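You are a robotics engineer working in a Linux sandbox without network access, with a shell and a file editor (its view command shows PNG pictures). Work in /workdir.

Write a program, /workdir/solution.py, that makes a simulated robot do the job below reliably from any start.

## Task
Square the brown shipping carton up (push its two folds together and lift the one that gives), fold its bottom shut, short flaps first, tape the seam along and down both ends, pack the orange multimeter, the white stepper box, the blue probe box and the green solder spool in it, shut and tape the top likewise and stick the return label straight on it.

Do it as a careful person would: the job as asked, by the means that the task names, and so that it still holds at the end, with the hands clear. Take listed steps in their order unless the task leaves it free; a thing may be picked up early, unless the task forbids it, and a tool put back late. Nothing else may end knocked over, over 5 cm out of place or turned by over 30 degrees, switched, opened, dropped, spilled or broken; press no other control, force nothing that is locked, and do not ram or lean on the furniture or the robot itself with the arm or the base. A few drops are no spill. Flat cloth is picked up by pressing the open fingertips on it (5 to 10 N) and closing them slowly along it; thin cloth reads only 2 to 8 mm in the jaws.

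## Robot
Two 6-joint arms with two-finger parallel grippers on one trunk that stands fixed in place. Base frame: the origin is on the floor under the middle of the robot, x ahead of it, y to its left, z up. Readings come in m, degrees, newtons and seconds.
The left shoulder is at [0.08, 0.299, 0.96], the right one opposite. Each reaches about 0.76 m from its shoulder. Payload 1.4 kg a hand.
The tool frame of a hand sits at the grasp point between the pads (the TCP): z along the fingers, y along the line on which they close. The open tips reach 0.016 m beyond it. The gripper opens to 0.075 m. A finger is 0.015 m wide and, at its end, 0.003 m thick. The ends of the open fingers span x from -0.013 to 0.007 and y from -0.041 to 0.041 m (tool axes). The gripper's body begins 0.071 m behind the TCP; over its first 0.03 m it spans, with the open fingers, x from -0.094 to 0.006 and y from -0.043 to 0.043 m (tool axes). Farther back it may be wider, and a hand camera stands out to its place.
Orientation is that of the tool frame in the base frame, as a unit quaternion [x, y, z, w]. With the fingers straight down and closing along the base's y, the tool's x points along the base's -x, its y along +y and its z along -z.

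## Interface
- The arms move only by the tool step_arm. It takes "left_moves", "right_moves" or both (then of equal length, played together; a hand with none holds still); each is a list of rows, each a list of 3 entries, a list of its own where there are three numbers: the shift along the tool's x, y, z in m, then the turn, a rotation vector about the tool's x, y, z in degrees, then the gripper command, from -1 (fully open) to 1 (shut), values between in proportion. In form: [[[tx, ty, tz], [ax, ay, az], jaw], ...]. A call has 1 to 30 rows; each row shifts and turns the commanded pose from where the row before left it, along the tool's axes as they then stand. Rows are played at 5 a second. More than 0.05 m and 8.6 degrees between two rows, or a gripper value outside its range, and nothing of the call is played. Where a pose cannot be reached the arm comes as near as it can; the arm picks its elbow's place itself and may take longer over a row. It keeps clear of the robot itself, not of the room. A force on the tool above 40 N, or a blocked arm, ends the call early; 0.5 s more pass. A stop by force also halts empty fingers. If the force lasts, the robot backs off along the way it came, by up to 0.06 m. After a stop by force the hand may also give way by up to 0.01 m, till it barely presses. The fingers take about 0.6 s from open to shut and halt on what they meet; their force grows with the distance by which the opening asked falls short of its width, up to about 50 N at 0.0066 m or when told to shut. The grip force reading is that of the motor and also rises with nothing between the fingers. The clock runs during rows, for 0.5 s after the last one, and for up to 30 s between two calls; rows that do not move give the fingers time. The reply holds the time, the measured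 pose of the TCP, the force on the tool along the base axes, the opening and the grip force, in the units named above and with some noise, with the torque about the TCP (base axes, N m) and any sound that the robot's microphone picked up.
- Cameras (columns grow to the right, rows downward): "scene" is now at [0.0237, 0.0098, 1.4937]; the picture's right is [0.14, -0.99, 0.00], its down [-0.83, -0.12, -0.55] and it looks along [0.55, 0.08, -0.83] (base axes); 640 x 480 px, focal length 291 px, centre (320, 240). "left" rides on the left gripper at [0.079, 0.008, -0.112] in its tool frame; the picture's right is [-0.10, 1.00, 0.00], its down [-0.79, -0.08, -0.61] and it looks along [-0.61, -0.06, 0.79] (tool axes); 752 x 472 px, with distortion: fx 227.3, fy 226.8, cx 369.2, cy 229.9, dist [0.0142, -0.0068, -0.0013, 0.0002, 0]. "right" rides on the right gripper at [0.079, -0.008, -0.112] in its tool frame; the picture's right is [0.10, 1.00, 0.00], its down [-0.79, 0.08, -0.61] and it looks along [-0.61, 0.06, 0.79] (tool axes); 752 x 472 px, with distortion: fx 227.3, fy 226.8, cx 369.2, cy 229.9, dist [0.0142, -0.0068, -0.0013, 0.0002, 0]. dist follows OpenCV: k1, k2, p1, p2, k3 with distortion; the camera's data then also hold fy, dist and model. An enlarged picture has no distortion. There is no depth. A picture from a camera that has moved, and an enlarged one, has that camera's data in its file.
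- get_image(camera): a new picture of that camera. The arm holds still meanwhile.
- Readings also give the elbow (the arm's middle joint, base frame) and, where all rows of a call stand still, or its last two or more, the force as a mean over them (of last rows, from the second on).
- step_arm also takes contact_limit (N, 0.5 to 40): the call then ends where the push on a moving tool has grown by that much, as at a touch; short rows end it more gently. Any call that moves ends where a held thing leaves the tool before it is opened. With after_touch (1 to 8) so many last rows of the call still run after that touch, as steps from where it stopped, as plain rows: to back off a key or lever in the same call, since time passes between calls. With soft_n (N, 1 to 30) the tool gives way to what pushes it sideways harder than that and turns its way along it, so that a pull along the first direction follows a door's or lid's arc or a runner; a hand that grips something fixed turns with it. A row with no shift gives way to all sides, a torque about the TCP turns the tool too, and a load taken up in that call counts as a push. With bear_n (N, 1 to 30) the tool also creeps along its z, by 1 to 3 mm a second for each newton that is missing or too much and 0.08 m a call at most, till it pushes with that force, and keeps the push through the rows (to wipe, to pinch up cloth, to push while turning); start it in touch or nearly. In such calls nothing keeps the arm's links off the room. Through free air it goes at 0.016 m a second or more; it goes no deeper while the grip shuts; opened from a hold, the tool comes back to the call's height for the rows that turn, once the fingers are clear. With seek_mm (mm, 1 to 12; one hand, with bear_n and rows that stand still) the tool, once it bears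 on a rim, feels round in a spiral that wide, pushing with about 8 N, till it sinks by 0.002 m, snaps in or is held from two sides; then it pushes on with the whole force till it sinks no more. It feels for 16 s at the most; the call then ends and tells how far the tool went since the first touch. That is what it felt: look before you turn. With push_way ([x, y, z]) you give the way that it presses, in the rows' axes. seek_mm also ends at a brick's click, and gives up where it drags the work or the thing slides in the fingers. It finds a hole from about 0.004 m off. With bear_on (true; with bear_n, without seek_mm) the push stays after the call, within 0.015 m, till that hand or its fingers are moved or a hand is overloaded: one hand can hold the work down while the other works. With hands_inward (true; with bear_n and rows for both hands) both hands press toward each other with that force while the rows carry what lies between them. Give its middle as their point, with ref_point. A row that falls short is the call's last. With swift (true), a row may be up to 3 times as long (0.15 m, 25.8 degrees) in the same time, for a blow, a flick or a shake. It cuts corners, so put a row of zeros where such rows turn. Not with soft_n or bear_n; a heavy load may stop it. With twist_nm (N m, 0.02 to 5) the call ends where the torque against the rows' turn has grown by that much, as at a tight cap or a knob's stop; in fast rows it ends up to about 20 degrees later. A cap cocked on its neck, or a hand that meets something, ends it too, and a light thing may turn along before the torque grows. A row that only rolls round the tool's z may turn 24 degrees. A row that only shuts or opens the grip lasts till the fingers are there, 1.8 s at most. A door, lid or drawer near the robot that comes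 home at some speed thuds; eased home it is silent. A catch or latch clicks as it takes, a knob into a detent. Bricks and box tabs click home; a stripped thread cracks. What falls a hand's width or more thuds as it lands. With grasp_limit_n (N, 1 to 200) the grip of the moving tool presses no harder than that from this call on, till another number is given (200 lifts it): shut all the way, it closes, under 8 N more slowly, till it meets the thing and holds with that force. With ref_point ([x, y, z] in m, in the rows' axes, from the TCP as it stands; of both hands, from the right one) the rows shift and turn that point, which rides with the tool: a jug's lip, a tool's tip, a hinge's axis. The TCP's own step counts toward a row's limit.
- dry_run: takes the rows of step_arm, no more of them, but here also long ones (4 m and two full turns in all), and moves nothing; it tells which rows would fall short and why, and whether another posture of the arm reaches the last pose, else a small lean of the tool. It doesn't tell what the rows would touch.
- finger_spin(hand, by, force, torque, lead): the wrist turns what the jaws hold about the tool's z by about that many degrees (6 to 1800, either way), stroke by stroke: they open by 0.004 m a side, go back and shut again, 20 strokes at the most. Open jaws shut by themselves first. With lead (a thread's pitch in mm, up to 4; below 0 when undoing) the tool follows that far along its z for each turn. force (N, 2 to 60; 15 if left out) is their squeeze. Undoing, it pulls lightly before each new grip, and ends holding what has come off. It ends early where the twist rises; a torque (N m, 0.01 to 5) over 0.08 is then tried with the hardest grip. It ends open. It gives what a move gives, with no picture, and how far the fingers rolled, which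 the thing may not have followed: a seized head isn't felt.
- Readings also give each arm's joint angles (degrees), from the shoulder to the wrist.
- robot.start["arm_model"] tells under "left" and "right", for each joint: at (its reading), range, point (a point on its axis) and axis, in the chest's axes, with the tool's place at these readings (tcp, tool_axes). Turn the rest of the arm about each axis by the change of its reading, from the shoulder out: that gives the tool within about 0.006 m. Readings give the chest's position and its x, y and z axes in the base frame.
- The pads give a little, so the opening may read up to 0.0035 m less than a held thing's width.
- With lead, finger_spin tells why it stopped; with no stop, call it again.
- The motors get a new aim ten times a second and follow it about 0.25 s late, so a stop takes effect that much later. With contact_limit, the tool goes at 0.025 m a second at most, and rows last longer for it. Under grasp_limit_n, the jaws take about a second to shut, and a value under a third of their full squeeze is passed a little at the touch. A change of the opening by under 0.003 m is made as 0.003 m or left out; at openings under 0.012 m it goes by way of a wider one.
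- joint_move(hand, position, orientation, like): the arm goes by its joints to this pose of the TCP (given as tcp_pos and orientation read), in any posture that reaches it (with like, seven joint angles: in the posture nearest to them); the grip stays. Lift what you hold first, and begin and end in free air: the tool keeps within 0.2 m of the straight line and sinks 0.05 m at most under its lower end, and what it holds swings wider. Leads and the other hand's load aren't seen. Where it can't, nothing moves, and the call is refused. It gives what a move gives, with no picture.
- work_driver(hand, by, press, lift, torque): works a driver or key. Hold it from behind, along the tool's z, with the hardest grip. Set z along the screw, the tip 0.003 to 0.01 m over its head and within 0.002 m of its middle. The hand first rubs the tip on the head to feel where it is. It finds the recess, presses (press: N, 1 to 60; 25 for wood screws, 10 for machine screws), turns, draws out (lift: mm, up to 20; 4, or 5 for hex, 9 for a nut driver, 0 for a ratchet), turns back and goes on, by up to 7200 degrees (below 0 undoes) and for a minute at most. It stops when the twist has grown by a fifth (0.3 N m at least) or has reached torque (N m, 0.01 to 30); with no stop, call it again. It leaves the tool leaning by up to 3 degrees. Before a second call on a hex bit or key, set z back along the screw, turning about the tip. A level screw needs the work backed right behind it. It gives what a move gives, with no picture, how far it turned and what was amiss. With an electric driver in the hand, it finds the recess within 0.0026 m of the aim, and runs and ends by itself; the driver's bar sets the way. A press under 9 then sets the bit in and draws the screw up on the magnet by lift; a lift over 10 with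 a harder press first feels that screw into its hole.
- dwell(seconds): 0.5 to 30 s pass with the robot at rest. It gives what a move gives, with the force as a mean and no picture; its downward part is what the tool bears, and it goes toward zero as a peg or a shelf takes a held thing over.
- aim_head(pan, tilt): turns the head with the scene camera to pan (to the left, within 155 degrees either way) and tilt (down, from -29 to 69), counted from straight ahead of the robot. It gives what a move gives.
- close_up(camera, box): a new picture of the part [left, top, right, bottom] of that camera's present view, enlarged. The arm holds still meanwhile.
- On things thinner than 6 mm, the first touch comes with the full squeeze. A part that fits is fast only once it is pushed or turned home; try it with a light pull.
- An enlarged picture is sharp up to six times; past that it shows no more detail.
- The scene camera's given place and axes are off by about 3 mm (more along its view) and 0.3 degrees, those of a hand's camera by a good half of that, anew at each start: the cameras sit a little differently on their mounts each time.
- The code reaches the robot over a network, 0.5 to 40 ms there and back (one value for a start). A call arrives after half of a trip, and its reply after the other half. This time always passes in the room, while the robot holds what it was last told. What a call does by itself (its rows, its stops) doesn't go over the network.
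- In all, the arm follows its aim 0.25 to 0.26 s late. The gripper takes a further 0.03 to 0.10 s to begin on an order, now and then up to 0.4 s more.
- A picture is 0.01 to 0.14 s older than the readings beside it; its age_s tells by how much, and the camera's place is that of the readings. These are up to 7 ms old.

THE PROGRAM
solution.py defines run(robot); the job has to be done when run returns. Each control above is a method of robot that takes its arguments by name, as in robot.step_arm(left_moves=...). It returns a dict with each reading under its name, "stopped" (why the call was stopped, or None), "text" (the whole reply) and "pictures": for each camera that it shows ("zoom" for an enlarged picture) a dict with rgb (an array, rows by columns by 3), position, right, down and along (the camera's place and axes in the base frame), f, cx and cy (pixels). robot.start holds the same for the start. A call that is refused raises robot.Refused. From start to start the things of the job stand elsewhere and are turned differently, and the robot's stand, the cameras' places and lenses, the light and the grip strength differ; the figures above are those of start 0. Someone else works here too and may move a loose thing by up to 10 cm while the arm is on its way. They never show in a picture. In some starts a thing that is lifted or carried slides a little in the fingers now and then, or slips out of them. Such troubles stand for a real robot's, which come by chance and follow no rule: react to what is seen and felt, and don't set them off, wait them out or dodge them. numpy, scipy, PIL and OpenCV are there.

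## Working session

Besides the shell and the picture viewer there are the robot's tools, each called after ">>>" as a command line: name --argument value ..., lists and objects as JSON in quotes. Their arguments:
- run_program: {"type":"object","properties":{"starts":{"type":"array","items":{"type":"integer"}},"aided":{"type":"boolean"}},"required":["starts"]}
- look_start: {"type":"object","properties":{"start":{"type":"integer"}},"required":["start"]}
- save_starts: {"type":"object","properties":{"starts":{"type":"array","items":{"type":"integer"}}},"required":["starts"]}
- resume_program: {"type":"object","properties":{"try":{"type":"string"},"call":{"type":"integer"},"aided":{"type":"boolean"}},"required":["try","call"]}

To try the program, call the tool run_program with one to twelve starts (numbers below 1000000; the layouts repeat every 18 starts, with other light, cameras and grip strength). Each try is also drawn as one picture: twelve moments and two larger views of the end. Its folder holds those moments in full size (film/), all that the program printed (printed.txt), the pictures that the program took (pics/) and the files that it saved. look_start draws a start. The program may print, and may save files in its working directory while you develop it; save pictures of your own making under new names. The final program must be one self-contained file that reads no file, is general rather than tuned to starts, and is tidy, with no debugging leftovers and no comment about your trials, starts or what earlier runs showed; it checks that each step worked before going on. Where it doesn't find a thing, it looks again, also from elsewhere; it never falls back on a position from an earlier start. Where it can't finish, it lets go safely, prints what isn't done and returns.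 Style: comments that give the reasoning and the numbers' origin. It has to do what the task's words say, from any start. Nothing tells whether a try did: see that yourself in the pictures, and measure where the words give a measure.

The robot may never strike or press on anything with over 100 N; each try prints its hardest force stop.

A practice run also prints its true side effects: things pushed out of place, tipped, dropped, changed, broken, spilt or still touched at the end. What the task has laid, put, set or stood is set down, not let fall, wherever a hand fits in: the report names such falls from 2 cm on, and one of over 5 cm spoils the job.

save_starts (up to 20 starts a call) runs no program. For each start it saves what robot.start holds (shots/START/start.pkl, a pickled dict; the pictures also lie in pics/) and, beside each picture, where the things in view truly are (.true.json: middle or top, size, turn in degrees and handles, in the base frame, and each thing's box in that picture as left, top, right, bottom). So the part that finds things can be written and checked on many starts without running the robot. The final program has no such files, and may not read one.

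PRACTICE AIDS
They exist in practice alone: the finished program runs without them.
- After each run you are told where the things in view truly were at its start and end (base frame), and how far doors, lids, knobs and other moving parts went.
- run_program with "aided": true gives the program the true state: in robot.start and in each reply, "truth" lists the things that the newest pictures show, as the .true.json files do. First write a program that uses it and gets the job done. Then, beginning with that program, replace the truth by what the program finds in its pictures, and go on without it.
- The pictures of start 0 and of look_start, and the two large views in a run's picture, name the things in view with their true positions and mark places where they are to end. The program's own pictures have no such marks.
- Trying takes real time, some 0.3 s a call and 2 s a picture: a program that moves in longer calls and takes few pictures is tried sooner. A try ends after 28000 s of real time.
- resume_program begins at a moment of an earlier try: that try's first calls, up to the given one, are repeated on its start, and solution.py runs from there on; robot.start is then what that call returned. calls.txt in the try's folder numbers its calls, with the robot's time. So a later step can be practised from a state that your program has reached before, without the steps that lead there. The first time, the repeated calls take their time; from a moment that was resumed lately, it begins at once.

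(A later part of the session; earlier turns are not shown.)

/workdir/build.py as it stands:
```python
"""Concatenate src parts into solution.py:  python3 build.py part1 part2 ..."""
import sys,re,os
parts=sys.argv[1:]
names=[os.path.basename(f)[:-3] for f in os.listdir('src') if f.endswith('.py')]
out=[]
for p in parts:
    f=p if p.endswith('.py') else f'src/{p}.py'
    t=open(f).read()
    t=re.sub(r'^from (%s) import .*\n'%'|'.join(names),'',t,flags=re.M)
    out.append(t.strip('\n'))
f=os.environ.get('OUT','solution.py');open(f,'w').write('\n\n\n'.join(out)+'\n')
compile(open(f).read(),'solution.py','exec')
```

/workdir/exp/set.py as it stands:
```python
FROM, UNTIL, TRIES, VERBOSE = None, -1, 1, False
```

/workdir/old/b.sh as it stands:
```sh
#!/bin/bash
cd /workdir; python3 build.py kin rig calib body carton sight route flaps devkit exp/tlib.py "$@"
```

```bash
cd /workdir && ls && wc -l src/*.py && cat b.sh d.sh
```

```text
b.sh
boxfit.py
build.py
crop.py
d.sh
dev.py
dry.sh
dry_pack.py
exp
fake.py
fitm.py
fitm2.py
handview.py
kin_test.py
l.sh
last.sh
lay.py
ll.sh
log.txt
match.py
mont.py
mt.py
o0.txt
o1.txt
old
pd.py
pfit.py
pics
runs
sfm.py
shots
solution.py
solution_dry.py
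src
src_old1
start0
stiff.py
sub.py
t1.py
t10.py
t11.py
t12.py
t13.py
t14.py
t15.py
t16.py
t17.py
t18.py
t19.py
t2.py
t20.py
t21.py
t22.py
t3.py
t4.py
t5.py
t6.py
t7.py
t8.py
t9.py
tf1.py
tf2.py
tg1.py
tg2.py
tg3.py
tg4.py
tl1.py
tl2.py
tl3.py
tl4.py
tl5.py
tl6.py
tl7.py
tl8.py
tl9.py
tm1.py
tm2.py
tm3.py
tm4.py
tm5.py
tp1.py
tq1.py
tq2.py
truthtab.py
tt2.py
world.py
    72 src/body.py
   104 src/calib.py
    65 src/carton.py
   180 src/devkit.py
   199 src/find.py
   128 src/flaps.py
   127 src/kin.py
   156 src/label.py
   124 src/main.py
   152 src/pack.py
   302 src/rig.py
    87 src/route.py
   339 src/shape.py
   171 src/sight.py
   214 src/tape.py
   121 src/things.py
  2541 total
#!/bin/bash
cd /workdir; python3 build.py kin rig body carton things route calib sight find shape flaps tape pack label main "$@"
#!/bin/bash
# ./d.sh 'python settings' [extra files]: dev build
cd /workdir; echo "$1" > exp/set.py; shift; ./b.sh devkit "$@" exp/set.py
```

```bash
cd /workdir && cat src/main.py src/route.py
```

```text
from label import *


def touch_table(rig):
    """The cameras leave the heights a few millimetres off: each hand feels for the table near the carton."""
    heights = {}
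    for hand in HANDS:
        def finger(x, y, z):
            return tool((x, y, TABLE + z), (0.2, 0, -1))

        places = [(x, SIDE[hand] * y) for x, y in product(np.arange(0.3, 0.6, 0.025), np.arange(0, 0.45, 0.025)) if on_table(rig, x, SIDE[hand] * y, 0.02)]
        place = best_way(rig, [(30 * np.hypot(x - 0.45, y), hand, [finger(x, y, 0)], (x, y)) for x, y in places], skip=("table",), enough=(12, 0.02))
        need(place, "the %s hand finds no bare table" % hand)
        travel(rig, hand, finger(*place, 0.05), SHUT)
        rig.reach({hand: finger(*place, 0.012)})
        rig.move({hand: [finger(*place, -0.008)] * 2}, speed=0.003, push={hand: -3 * UP})
        heights[hand] = apply(rig.at(hand), TIP)[2] - TABLE
        rig.move({hand: finger(*place, 0.05)}, push={hand: NO_PUSH})
        park(rig, hand)
    mean = np.mean(list(heights.values()))
    rig.shift_frame(-mean * UP)
    for hand, height in heights.items():
        rig.arm[hand].base = rig.arm[hand].base + (mean - height) * UP


def get_bearings(rig):
    for hand in HANDS:
        rig.swing(hand, parked(hand))
    rig.reply = rig.robot.aim_head(pan=0, tilt=52)
    rig.overview = rig.look("scene")
    tiles = [look_at(rig, point, 0.29) for point in ((0.62, 0.36, 0.78), (0.62, 0.05, 0.8), (0.62, -0.3, 0.78))]
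    need(calibrate(rig, tiles, survey(rig))[0] < 1, "the cameras and the arms do not agree")
    find_all(rig)


def find_all(rig):
    rig.overview = rig.look("scene")
    survey_table(rig)
    leaflet = find_anywhere(rig, "leaflet", Leaflet(0, 0, 0), lambda x, y: on_table(rig, x, y, 0.25), 15)
    # Its drawings have the carton's colour.
    rig.drawings = grown((tint(rig, rig.overview, "card", None) > 0) & painted(rig.overview, [(leaflet.blocks()[0], 1)]), 1)
    find_anywhere(rig, "carton", Carton(0, 0, 0, -88, lying=True), lambda x, y: on_table(rig, x, y, 0.03), 45)
    for name in ("gun", "feeder", *ITEMS):
        find(rig, name)
    choose_place(rig)


def choose_place(rig):
    # The carton is worked on as near as lets it stand wholly on the table, and a little to the right for the gun's sake.
    rig.place = np.clip(rig.table_edge + 0.125, 0.445, 0.47), -0.03


def clear_hands(rig):
    """After a mishap: let go of the carton, set down what is carried, and take both hands away."""
    for hand in HANDS:
        arm = rig.arm[hand]
        if arm.held in ("gun", *ITEMS) and rig.width(hand) < 0.01:
            arm.empty()
        if not np.allclose(rig.goal(hand), parked(hand), atol=0.01):
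            rig.press({hand: NO_PUSH}, may_stop=True)
            if arm.jaw == SHUT and not arm.held and rig.width(hand) > 0.001:
                rig.open(hand, min(MAX_OPENING, rig.width(hand) + 0.02))
            rig.move({hand: shifted(rig.goal(hand), 0.05 * UP - 0.03 * rig.goal(hand)[:3, 2])}, speed=0.012, may_stop=True)
    for hand in sorted(HANDS, key=lambda hand: bool(rig.arm[hand].held)):
        if rig.arm[hand].held == "gun":
            put_gun(rig, gun_rest(rig))
        elif rig.arm[hand].held in ITEMS:
            lay_ready(rig, hand, *rig.carried)
        park(rig, hand)


def give_up(rig):
    """Whatever could not be put away is lowered where it is, until it rests, and let go."""
    for hand in HANDS:
        if rig.arm[hand].held in ("gun", *ITEMS):
            with suppress(Failed, rig.robot.Refused):
                while rig.miss(hand)[2] < 0.012 and rig.goal(hand)[2, 3] > TABLE:
                    rig.move({hand: [shifted(rig.goal(hand), -0.01 * UP)] * 2})
                rig.open(hand, MAX_OPENING)
                rig.move({hand: backed(rig.goal(hand), 0.08)})


def shut_top_short_flaps(rig):
    if rig.world["carton"].left < 45:
        turn_open_carton(rig, work_place(rig, -0.015, 0.03, 0.0))
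    shut_short_flaps(rig)


def job():
    def shutting(end):
        return [("crease the %s's long flaps" % end, shut_long_flaps), ("tape the " + end, tape_seam)]

    return [("feel for the table", touch_table), ("square the carton up", square_up), ("stand it up, bottom on top", stand_up),
            ("lay the tape gun ready", lay_gun_ready), ("fold the bottom's short flaps", shut_short_flaps), *shutting("bottom"),
            ("tip the carton over", tip_over), ("stand it on its bottom", stand_up),
            *[("pack the " + name, partial(pack, name=name)) for name in ITEMS],
            ("fold the top's short flaps", shut_top_short_flaps), *shutting("top"),
            ("lay the label on", lay_label), ("press it down", press_label), ("put the tape gun back", put_gun_back)]


def attempt(rig, step, tries=3):
    """Every step starts from what it sees, so after a mishap it can simply be begun again."""
    for left in reversed(range(tries)):
        try:
            look_round(rig)
            return step(rig)
        except Failed as mishap:
            print("mishap:", mishap)
            clear_hands(rig)
            if not left:
                raise


def run(robot):
    rig, steps = Rig(robot), job()
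    try:
        get_bearings(rig)
        while steps:
            attempt(rig, steps[0][1])
            del steps[0]
        print("done")
    except (Failed, robot.Refused) as reason:
        give_up(rig)
        print("stopped because %s; not done: %s" % (reason, "; ".join(name for name, _ in steps)))
from things import *


def other(hand):
    return "left" if hand == "right" else "right"


class Room:
    """What one arm, and the thing in its hand, has to keep clear of just now."""

    def __init__(self, rig, hand, width=None, skip=()):
        self.hand, self.arm = hand, rig.arm[hand]
        self.own = np.vstack([hand_balls(hand, rig.width(hand) if width is None else width), self.arm.load])
        self.blocks = [block for name, thing in rig.world.items() if name not in skip for block in thing.blocks()]
        second = other(hand)
        self.second = arm_balls(second, rig.goal(second), np.vstack([hand_balls(second, rig.width(second)), rig.arm[second].load]))

    def gap(self, T):
        balls = arm_balls(self.hand, T, self.own)
        apart = cdist(balls[:, :3], self.second[:, :3]) - balls[:, 3:] - self.second[:, 3]
        return min(clearance(balls, self.blocks), apart.min())


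def joint_path(arm, postures):
    """Tool poses along straight lines in joint space, about 0.025 m or 5 degrees apart."""
    path = []
    for a, b in zip(postures, postures[1:]):
        count = 1 + int(np.max(np.abs(b - a) / (3, 3, 3, 5, 5, 6)))
        path += [arm.true_pose(q, 0) for q in np.linspace(a, b, count + 1)[1:]]
    return path


def travel(rig, hand, T, jaw=None, speed=0.045, wanted=0.035):
    """A long way through free air. Tipping the whole arm back about its shoulder lifts the hand over what is in the
    way, and drawing the elbow in takes it round; both are used as little as will do."""
    arm = rig.arm[hand]
    T = arm.eased(T)
    need(arm.margin(T) > -2, "a pose is out of the %s arm's reach" % hand)
    room = Room(rig, hand)
    start, end = arm.joints_for(arm.goal), arm.joints_for(T)
    ends = room.gap(arm.goal), room.gap(T)
    best = (-np.inf, None)
    for first, last, drawn_in in sorted(product((0, 8, 18, 30), (0, 8, 18, 30), (0, 30)), key=sum):
        vias = [np.clip(q + vec(0, -back - drawn_in, drawn_in, 0, 0, 0), JOINT_LOW + 3, JOINT_HIGH - 3) for q, back in ((start, first), (end, last))]
        path = joint_path(arm, [start, *vias, end])
        score = np.inf
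        for P in path:
            # Near either end the gap need only grow with the distance from that end.
            due = min(wanted, *(gap - 0.003 + 0.3 * np.linalg.norm(P[:3, 3] - E[:3, 3]) for gap, E in zip(ends, (arm.goal, T))))
            score = min(score, room.gap(P) - due)
            if score < best[0]:
                break
        if score > best[0]:
            best = (score, path)
        if score >= 0:
            break
    need(best[0] > -0.02, "the %s arm finds no free way" % hand)
    rig.move({hand: best[1]}, None if jaw is None else {hand: jaw}, speed=speed, turn=speed * 180, push={hand: NO_PUSH})


def parked(hand):
    """High and to the side, out of the head camera's view of the table."""
    return pose((0.24, SIDE[hand] * 0.56, 1.06), axes((0.3, SIDE[hand] * 0.3, -1), (-1, 0, 0)))


def park(rig, *hands):
    for hand in hands:
        if not np.allclose(rig.goal(hand), parked(hand), atol=0.01):
            travel(rig, hand, parked(hand))


def best_way(rig, ways, width=0.0, skip=(), enough=(12, 0.012)):
    """Of the ways (cost, hand, poses, result), the one that best keeps the joints off their limits and the arm off
    other things: a degree or a millimetre short of enough counts as one unit of cost. None if there is none."""
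    rooms = {hand: Room(rig, hand, width, skip) for hand in HANDS}
    best = (np.inf, None)
    for cost, hand, poses, result in sorted(ways, key=lambda way: way[0]):
        if cost >= best[0]:
            break
        margin = min(rig.arm[hand].margin(T) for T in poses)
        cost += max(0, enough[0] - margin)
        if margin > 0 and cost < best[0]:
            gap = min(rooms[hand].gap(T) for T in poses)
            cost += 1000 * max(0, enough[1] - gap)
            if gap > 0.002 and cost < best[0]:
                best = (cost, result)
    return best[1]
```

```bash
cd /workdir && cat src/tape.py src/find.py
```

```text
from flaps import *

# The gun's weight in N (from the arm's sag under it) and the point where it acts.
GUN_WEIGHT, GUN_BALANCE = 4.0, vec(0.11, 0.01, 0)


def handle_grasp(tilt, along, camera_side):
    return pose((along, 0, -0.005), axes(rot(LEFT, -tilt) @ -UP, camera_side * AHEAD))


# Taping needs the camera on the roll's side of the hand. The wrist cannot turn that far where the gun is found, so
# the gun is first laid down across with the other grasp; that also clears the carton's place.
CARRY_GRASP, WORK_GRASP = handle_grasp(0, 0.02, -1), handle_grasp(15, 0.04, 1)
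GUN_OPENING = 0.048
# The left hand presses the carton down with this many newtons while it is taped.
STEADYING = 11.0


def hold_gun(rig, grasp):
    """Let the arm's model know the gun in its jaws; grasp is the tool's pose in the gun's frame."""
    arm = rig.arm["right"]
    arm.hold("gun", gun_blocks(np.eye(4)), grasp)
    arm.weight, arm.weight_at, arm.push_at = GUN_WEIGHT, apply(inv(grasp), GUN_BALANCE), apply(inv(grasp), ROLLER)


@dataclass
class HeldGun:
    """The gun as it may have slid in the jaws from its grasp: along the handle, and tipping about the pads."""
    tool: np.ndarray
    grasp: np.ndarray
    along: float = 0.0
    tipped: float = 0.0
    colour = "blue"

    @property
    def slid_grasp(self):
        return pose(self.along * AHEAD) @ self.grasp @ pose(R=rot(LEFT, self.tipped))

    def marks(self):
        return gun_marks(self.tool @ inv(self.slid_grasp))[-1:]


def see_held_gun(rig):
    """Measure how the gun sits in the jaws from the blue hub of its roll, which fills the hand camera's view."""
    cam, gun = rig.look("right"), HeldGun(rig.at("right"), WORK_GRASP)
    seen = closed(tint(rig, cam, "blue", None) > 0.4, 3) > 0
    for blurs in ((24, 12), (8, 4), (4, 2)):
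        # Only the roll round the hub is sure not to be blue.
        known = grown(drawn(cam, gun), 20) & cam.rgb.any(-1)
        gun = fit(cam, seen, known, gun, dict(along=0.001, tipped=0.5), blurs)
    roller = np.linalg.norm(apply(inv(gun.slid_grasp), ROLLER) - apply(inv(WORK_GRASP), ROLLER))
    need(agreement(drawn(cam, gun), seen, known, 6) > GOOD_MATCH and roller < 0.025, "the tape gun has slid in the jaws")
    hold_gun(rig, gun.slid_grasp)


def take_gun(rig, grasp):
    find(rig, "gun")
    gun, _ = go_down_on(rig, "right", "gun", lambda gun: grasp, lambda gun, grasp: gun.T @ grasp, GUN_OPENING)
    need(abs(rig.shut("right") - HANDLE_WIDTH) < 0.004, "the right hand has missed the tape gun")
    hold_gun(rig, grasp)
    rig.gun_home = rig.gun_home or gun
    del rig.world["gun"]
    rig.move({"right": shifted(gun.T @ grasp, 0.04 * UP)}, speed=0.008)


def put_gun(rig, gun):
    travel(rig, "right", shifted(gun.T @ rig.arm["right"].grasp, 0.04 * UP), speed=0.025)
    need(abs(rig.width("right") - HANDLE_WIDTH) < 0.004, "the tape gun has slipped out")
    T = gun.T @ rig.arm["right"].grasp
    rig.reach({"right": [shifted(T, 0.02 * UP), shifted(T, 0.002 * UP)]}, speed=0.008)
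    rig.arm["right"].weight = 0.0
    rig.move({"right": [T] * 3})
    rig.open("right", GUN_OPENING)
    rig.world["gun"] = gun
    rig.move({"right": shifted(rig.goal("right"), 0.07 * UP)})
    park(rig, "right")


def gun_place(rig, guns, grasps, others):
    """The best of these (cost, gun) that has room among the others and that the hand can take by all the grasps."""
    ways = []
    for cost, gun in guns:
        poses = [shifted(gun.T @ grasp, up * UP) for grasp in grasps for up in (0, 0.06)]
        if on_table(rig, *apply(gun.T, ROLL)[:2], 0.9 * ROLL_RADIUS) and min(rig.arm["right"].margin(T) for T in poses) > 1:
            gap = apart(gun, others)
            if gap > 0.006:
                ways.append((cost + 600 * max(0, 0.025 - gap), "right", poses, gun))
    return best_way(rig, ways, GUN_OPENING, skip=("gun", "carton", "table"), enough=(7, 0.012))


def gun_rest(rig):
    """A place for the gun that is clear of all the places that the carton will take."""
    box = replace(rig.world["carton"], lying=False)
    cartons = [replace(box, **work_place(rig, 0, 0, yaw)) for yaw in (-38, 0, 20, 38, 55)] + [replace(box, **tumble_place(rig))]
    guns = [(0.0, Gun(x, y, yaw)) for x, y, yaw in product(np.arange(0.26, 0.51, 0.02), np.arange(-0.54, -0.17, 0.02), (-100, -85, -70, -55, 40, 52, 64, 76, 88))]
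    gun = gun_place(rig, guns, (CARRY_GRASP, WORK_GRASP), on_top(rig.world, "gun", "carton") + [block for box in cartons for block in box.blocks()])
    need(gun, "there is no free place for the tape gun")
    return gun


def lay_gun_ready(rig):
    rest = gun_rest(rig)
    take_gun(rig, CARRY_GRASP)
    put_gun(rig, rest)


def put_gun_back(rig):
    """Back to where it was found, or up to 0.03 m from there if the carton now stands too near."""
    home = rig.gun_home
    guns = [(400 * np.hypot(dx, dy) + 0.3 * abs(turn), Gun(home.x + dx, home.y + dy, home.yaw + turn))
            for dx, dy, turn in product((0, -0.015, 0.015), (0, -0.012, -0.025), (0, -5, 5))]
    gun = gun_place(rig, guns, (CARRY_GRASP,), on_top(rig.world, "gun"))
    need(gun, "the tape gun's place is taken")
    take_gun(rig, CARRY_GRASP)
    put_gun(rig, gun)
    gun = find(rig, "gun")
    need(np.linalg.norm(apply(gun.T, ROLL) - apply(home.T, ROLL)) < 0.045, "the tape gun is not back in its place")


def hold_flaps_astride(rig):
    """One left fingertip on each long flap, at the end that is taped last."""
    def fingers(box, z):
        # Up to a lean of about 30 degrees the pads' edges bear; beyond it the slick sides of the fingers do.
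        return leaning(box.T, apply(box.T, (0, 0.06, z + CARD / 2)), np.interp(z, (0.005, 0.1), (28, 44)))

    box = hover(rig, lambda box: {"left": (fingers(box, 0.1), MAX_OPENING)})
    need(in_taping_place(rig, 0.03), "the carton has been moved")
    rig.reach({"left": fingers(box, 0.065)})
    for z, force, width in ((0.04, 2, 0.075), (0.02, 6, 0.065), (0.005, 9, 0.055), (0.002, STEADYING, 0.05)):
        rig.move({"left": [fingers(box, z)] * 2}, {"left": jaw_for(width)}, speed=0.008, push={"left": -force * UP})
    need(abs(rig.miss("left")[2]) < 0.012, "the long flaps have not gone down")
    return note(rig, far=90.0, near=90.0, left=90.0, right=90.0)


def hold_beside_seam(rig, box):
    """Once the tape holds the flaps, the left hand makes way for the gun and only steadies the carton."""
    R = box.T[:3, :3] @ axes(rot(UP, 37) @ rot(LEFT, 57) @ -UP, -UP) @ rot(UP, -70)

    def fingers(z):
        return pose(apply(box.T, (0.058, 0.03, z + CARD / 2)) - R @ TIP, R)

    lift_off(rig, "left", box.way(0, 0.03, 0.04))
    rig.move({"left": fingers(0.04)}, {"left": SHUT})
    rig.reach({"left": fingers(0.012)})
    rig.move({"left": [fingers(0.002)] * 3}, speed=0.005, push={"left": -STEADYING * UP})


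def draw_strip(rig, force):
    """One strip: up the far end wall, along the seam and down the near end wall. The roller bears on the walls with
    this force, and on the top with 2 N more, since friction in the big joints takes that much more of it. Tells
    whether the tape was heard to run on all three stretches without breaking."""
    def gun_at(y, z, tilt):
        # The roller's middle is at (y, z) in the carton's frame; the handle stands upright, tilted back by tilt.
        R = box.T[:3, :3] @ rot(UP, box.skew / 2) @ rot(AHEAD, tilt) @ np.column_stack([-UP, -LEFT, -AHEAD])
        return pose(apply(box.T, (0, y, z + CARD / 2)) - R @ ROLLER, R) @ rig.arm["right"].grasp

    def roll(points, along=0.0, down=0.0, speed=0.005):
        # The left hand takes over half of the push, and the carton's friction on the table the rest.
        rig.move({"right": [gun_at(*point) for point in points], "left": [rig.goal("left")] * len(points)}, speed=speed, turn=3,
                 push={"right": box.way(0, along, -down), "left": box.way(0, -0.55 * along, -STEADYING)})

    box = hold_flaps_astride(rig)
    # The legs from the top and from the bottom meet at the wall's middle.
    end, top, leg = HALF_L + ROLLER_RADIUS, ROLLER_RADIUS - 0.002, -0.043
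    travel(rig, "right", gun_at(-end - 0.02, 0.05, 5), speed=0.025)
    see_held_gun(rig)
    rig.reach({"right": [gun_at(-end - 0.02, leg + 0.01, 5), gun_at(-end - 0.008, leg, 5)]}, speed=0.01)
    rig.sounds()
    roll([(-end, leg, 5)] * 6, along=force - 2, speed=0.004)
    roll([(-end, -0.006, 5)] * 2, along=force - 2)
    # The roller tells where the wall is now, should the carton have given way.
    gave = rig.miss("right") @ box.way(y=1) - 0.002
    box = note(rig, x=box.x + box.way(y=gave)[0], y=box.y + box.way(y=gave)[1])
    roll([(-end, -0.006, 5)] * 3)
    heard = [rig.sounds()]
    roll([(-end, top + 0.005, 5), (0.02 - end, top + 0.004, 5)])
    roll([(0.02 - end, top, 5)] * 3, down=force + 2)
    need(rig.miss("right")[2] > -0.011, "the roller has missed the top")
    roll([(-0.04, top, 5)] * 2, down=force + 2)
    hold_beside_seam(rig, box)
    roll([(0.1, top, -25)] * 2, down=force + 2, speed=0.008)
    roll([(0.112, top, -30)] * 2, down=force + 2)
    roll([(0.112, top + 0.003, -30)] * 2)
    heard.append(rig.sounds())
    # Tilted by less than 40 degrees the blade would touch the wall; by over 55 the hand would meet the trunk.
    roll([(end + 0.005, top + 0.002, -40), (end + 0.005, -0.01, -49)])
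    roll([(end, -0.012, -49)] * 5, along=-force)
    roll([(end, leg - 0.003, -49)] * 2, along=-force)
    roll([(end + 0.002, leg, -49)] * 3)
    heard.append(rig.sounds())
    # Backing off and lifting the gun draws the tape across its blade.
    roll([(end + 0.008, leg - 0.004, -49), (end + 0.035, leg, -30), (end + 0.05, -0.02, -10)])
    roll([(end + 0.05, 0.06, 5), (end + 0.05, 0.08, 5)], speed=0.01)
    lift_off(rig, "left", 0.05 * UP)
    park(rig, "left")
    return all("rip" in sounds for sounds in heard) and "snap" not in heard[1]


def tape_seam(rig):
    """The tape takes from about 4 N on. A faulty strip is covered with another, pressed harder."""
    for force in (7.0, 8.0, 9.0):
        bring_back(rig, 0.025)
        if rig.arm["right"].margin(find(rig, "gun").T @ WORK_GRASP) < 0:
            lay_gun_ready(rig)
        take_gun(rig, WORK_GRASP)
        rig.move({"right": shifted(rig.goal("right"), 0.14 * UP)}, speed=0.02)
        whole = draw_strip(rig, force)
        put_gun(rig, gun_rest(rig))
        box = see_carton(rig, "far", "near")
        if whole and min(box.far, box.near) > 75:
            note(rig, far=90.0, near=90.0)
            return
        print("the strip of tape is not whole")
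    raise Failed("the tape does not hold")
from sight import *

# Someone may move a thing by 0.1 m.
MOVED_BY = 0.125
# An outline that is rightly fitted agrees to 0.7 or more, a wrong one to 0.3 or less.
GOOD_MATCH = 0.55


def hidden_by_others(rig, view, name):
    return painted(view, [(block, 1) for thing in ("carton", "gun") if thing != name and thing in rig.world for block in rig.world[thing].blocks()])


def spot(rig, cam, name, guess, half, allowed, turn=180):
    """Look for a thing in a picture, within half (along x and y) of the guess and turned by up to turn from it.
    Gives it with the agreement of its outline."""
    free = in_view(rig, cam)

    def prepared(thing, half, scale):
        top = max(block.corners[:, 2].max() for block, _ in thing.marks())
        view = top_view(cam, (thing.x, thing.y, min(top, TABLE + FEEDER_HEIGHT)), half, scale)
        known = carried_over(free, cam, view) > 0.99
        return view, tint(rig, view, thing.colour, scale), ~grown(~known | hidden_by_others(rig, view, name), 3)

    reach = 0.02 + max(np.linalg.norm(block.corners[:, :2] - (guess.x, guess.y), axis=1).max() for block, _ in guess.marks())
    turn = min(turn, guess.turns / 2)
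    thing = search(*prepared(guess, np.add(half, reach), 0.002), guess, guess.yaw + np.unique(np.linspace(-turn, turn, 1 + 2 * max(6, int(turn / 9)))), allowed)
    steps = dict(x=0.002, y=0.002, yaw=1.5 * bool(thing.turns))
    return refine(*prepared(thing, reach, 0.0008), thing, steps, 14, 6 if thing.colour == "card" else 3)


def near(thing):
    return lambda x, y: np.hypot(x - thing.x, y - thing.y) < MOVED_BY


def on_table(rig, x, y, margin=0.0):
    return (x > rig.table_edge + margin) & (x < 0.8) & (y > rig.table_sides[0] + margin) & (y < rig.table_sides[1] - margin)


def same_place(a, b, within=0.012, turn=6):
    return np.hypot(a.x - b.x, a.y - b.y) < within and abs(a.yaw - b.yaw) < turn


def survey_table(rig):
    """The table's colour and its edges, from the head camera's whole view."""
    view = top_view(rig.overview, (0.45, 0, TABLE), (0.3, 0.75), 0.002)
    x, y = [view.at_height(np.outer(np.arange(count), way), TABLE)[:, axis] for axis, count, way in ((0, len(view.rgb), (0, 1)), (1, view.rgb.shape[1], (1, 0)))]
    # The bluer half of what lies before the robot is nearly all table.
    pixels = view.rgb[(x > 0.38) & (x < 0.62)][:, np.abs(y - 0.04) < 0.42].reshape(-1, 3)
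    blueness = pixels[:, 2] / (pixels.sum(1) + 1)
    rig.grey = np.median(pixels[blueness > np.median(blueness)], axis=0)
    light = np.minimum((view.rgb / rig.grey).min(-1), 0.7)
    # The floor before the table is dark, and so are the gaps between it and the benches on either side.
    across = np.median(light[:, np.abs(y) < 0.4], axis=1)
    rig.table_edge = x[3:-3][np.argmax((across[:-6] - across[6:]) * (x[3:-3] < 0.45))]
    along = np.percentile(light[(x > rig.table_edge + 0.02) & (x < rig.table_edge + 0.35)], 75, axis=0)[None]
    gap = (closed(along, 8) - along)[0]
    rig.table_sides = [y[np.argmax(gap * (np.abs(side * y - 0.48) < 0.16))] for side in (-1, 1)]
    # The benches hold other work, up to 0.075 m high and from 0.03 m beyond the table.
    benches = [Block("bench", pose((0.7, edge + side * 0.23, TABLE)), (0.8, 0.4, 0.15)) for side, edge in zip((-1, 1), rig.table_sides)]
    rig.world.update(table=Fixed(Block("table", pose((0.7, 0, TABLE - 0.05)), (0.9, 3.0, 0.1))), benches=Fixed(*benches),
                     trunk=Fixed(Block("arms' plate", pose((0, 0, 0.8)), (0.33, 0.76, 0.19))))


def see_again(rig, name, cam=None):
    """Look for a thing round where it was. Tells whether it is there."""
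    guess = rig.world[name]
    cam = cam or look_at(rig, guess.T[:3, 3], 0.26 if name == "gun" else 0.18)
    thing, agrees = spot(rig, cam, name, guess, MOVED_BY, near(guess), 45 if name in ("gun", "feeder") else 180)
    if agrees > GOOD_MATCH:
        rig.world[name] = thing
    return agrees > GOOD_MATCH


def views_of_table(rig):
    """Pictures of the whole table, each with the point that it looks at: from the head, then from the hands."""
    for y in (0.36, -0.34, 0.02):
        yield vec(0.5, y, TABLE), look_at(rig, vec(0.48, y, TABLE), 0.28)
    for hand, y in product(HANDS, (0.36, 0.12)):
        if rig.arm[hand].held is None:
            travel(rig, hand, pose((0.36, SIDE[hand] * y, 1.05), axes((0.9, 0, -1), UP)), OPEN)
            yield vec(0.5, SIDE[hand] * y, TABLE), rig.look(hand)
            park(rig, hand)


def find_anywhere(rig, name, guess, allowed, turn=180):
    best = (GOOD_MATCH, None)
    for count, (centre, cam) in enumerate(views_of_table(rig)):
        thing, agrees = spot(rig, cam, name, replace(guess, x=centre[0], y=centre[1]), 0.27, allowed, turn)
        best = max(best, (agrees, thing), key=lambda pair: pair[0])
        if best[1] and count >= 2:
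            park(rig, *HANDS)
            rig.world[name] = best[1]
            return best[1]
    raise Failed("the %s is not to be seen" % name)


def find(rig, name):
    """A loose thing's place from the head camera: where it was last, or else anywhere on the table."""
    if name not in rig.world or not see_again(rig, name):
        park(rig, *HANDS)
        rig.world.pop(name, None)
        guess = Item(0, 0, 0, name, ITEMS[name]) if name in ITEMS else {"gun": Gun, "feeder": Feeder}[name](0, 0, 0)
        find_anywhere(rig, name, guess, lambda x, y: on_table(rig, x, y, -0.02))
    return rig.world[name]


def look_round(rig):
    """Bring the places of the loose things up to date, as far as they are in view."""
    for side in (1, -1):
        names = [name for name in (*ITEMS, "gun", "feeder") if name in rig.world and side * rig.world[name].y > 0]
        if names:
            cam = look_at(rig, vec(0.48, side * 0.35, TABLE), 0.28)
            for name in names:
                see_again(rig, name, cam)


def come_over(rig, hand, name, above, width):
    """Bring the open hand to the pose above(thing) and look again from there, since the thing may have been moved."""
    rig.arm[hand].push_at, unseen = TIP, None
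    for _ in range(4):
        thing = rig.world[name]
        travel(rig, hand, above(thing), jaw_for(width))
        rig.settle(hand)
        # The hand's camera sees the label at too flat an angle to measure it well.
        if name == "feeder" and see_again(rig, name) or see_again(rig, name, rig.look(hand)):
            if same_place(thing, rig.world[name]):
                return rig.world[name]
        elif unseen and same_place(thing, unseen):
            return thing
        else:
            unseen = thing
            park(rig, hand)
            find(rig, name)
    raise Failed("the %s does not stay in its place" % name)


def go_down_on(rig, hand, name, choose, grasp, width):
    """Bring the open hand down to grasp(thing, how), where how is choose(thing). Gives the thing and how."""
    def above(thing):
        chosen.append(choose(thing))
        return backed(grasp(thing, chosen[-1]), 0.06)

    chosen = []
    for _ in range(3):
        thing = come_over(rig, hand, name, above, width)
        T = grasp(thing, chosen[-1])
        # The thing may be moved even now, and the fingers may then land on it.
        rig.move({hand: [backed(T, 0.03)] + [backed(T, 0.004)] * 3}, speed=0.012)
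        if rig.miss(hand)[2] < 0.008:
            rig.reach({hand: T})
            if not see_again(rig, name, rig.look(hand)) or same_place(thing, rig.world[name]):
                return thing, chosen[-1]
        rig.move({hand: backed(T, 0.06)})
    raise Failed("the %s does not stay in its place" % name)


def carton_picture(rig, box, half):
    """A picture round the carton, its card pixels, and those pixels that can tell anything about it."""
    cam = look_at(rig, box.T[:3, 3] - box.way(z=WALL / 2), half)
    alike = [(block, 1) for name in ("gun", "multimeter") if name in rig.world for block in rig.world[name].blocks()]
    known = in_view(rig, cam) & ~grown(painted(cam, alike), 6) & (carried_over(rig.drawings, rig.overview, cam) < 0.3)
    return cam, tint(rig, cam, "card", None) > 0, known


def fit_carton(picture, guess, loose=(), widely=False):
    cam, seen, known = picture
    if widely:
        view = top_view(cam, guess.T[:3, 3], 0.36, 0.0025)
        guess = search(view, carried_over(seen, cam, view), carried_over(known, cam, view) > 0.99, guess, guess.yaw + np.arange(-30, 31, 10), near(guess))
    box = fit(cam, seen, known, guess, dict(x=0.002, y=0.002, yaw=1.0) | dict.fromkeys(loose, 2.0), (16, 8, 4, 2))
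    return agreement(drawn(cam, box), seen, known, 5), box


def see_carton(rig, *loose, otherwise=None):
    """Measure the carton's place and the named other fields; it may be lying as otherwise says instead."""
    guesses = [rig.world["carton"]] + [otherwise] * bool(otherwise)
    for widely, enough in ((False, 0.8), (True, 0.7), (True, 0.55)):
        picture = carton_picture(rig, guesses[0], 0.3 if widely else 0.19)
        agrees, box = max((fit_carton(picture, guess, loose, wide) for guess in guesses for wide in {False, widely}), key=lambda pair: pair[0])
        if agrees > enough:
            rig.world["carton"] = fit_carton(carton_picture(rig, box, 0.19), box, loose)[1] if widely else box
            return rig.world["carton"]
        if widely:
            park(rig, *[hand for hand in HANDS if rig.is_free(hand)])
    raise Failed("the carton is not to be seen as it should be")


def carton_moved(rig):
    """With hands hovering over it, only a clearly better fit elsewhere counts."""
    box = rig.world["carton"]
    picture = cam, seen, known = carton_picture(rig, box, 0.26)
    agrees = agreement(drawn(cam, box), seen, known, 5)
    if agrees > 0.65:
        return False
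    better, moved = fit_carton(picture, box, widely=True)
    if better < max(0.65, agrees + 0.2) or same_place(box, moved, 0.008):
        return False
    rig.world["carton"] = moved
    return True
```

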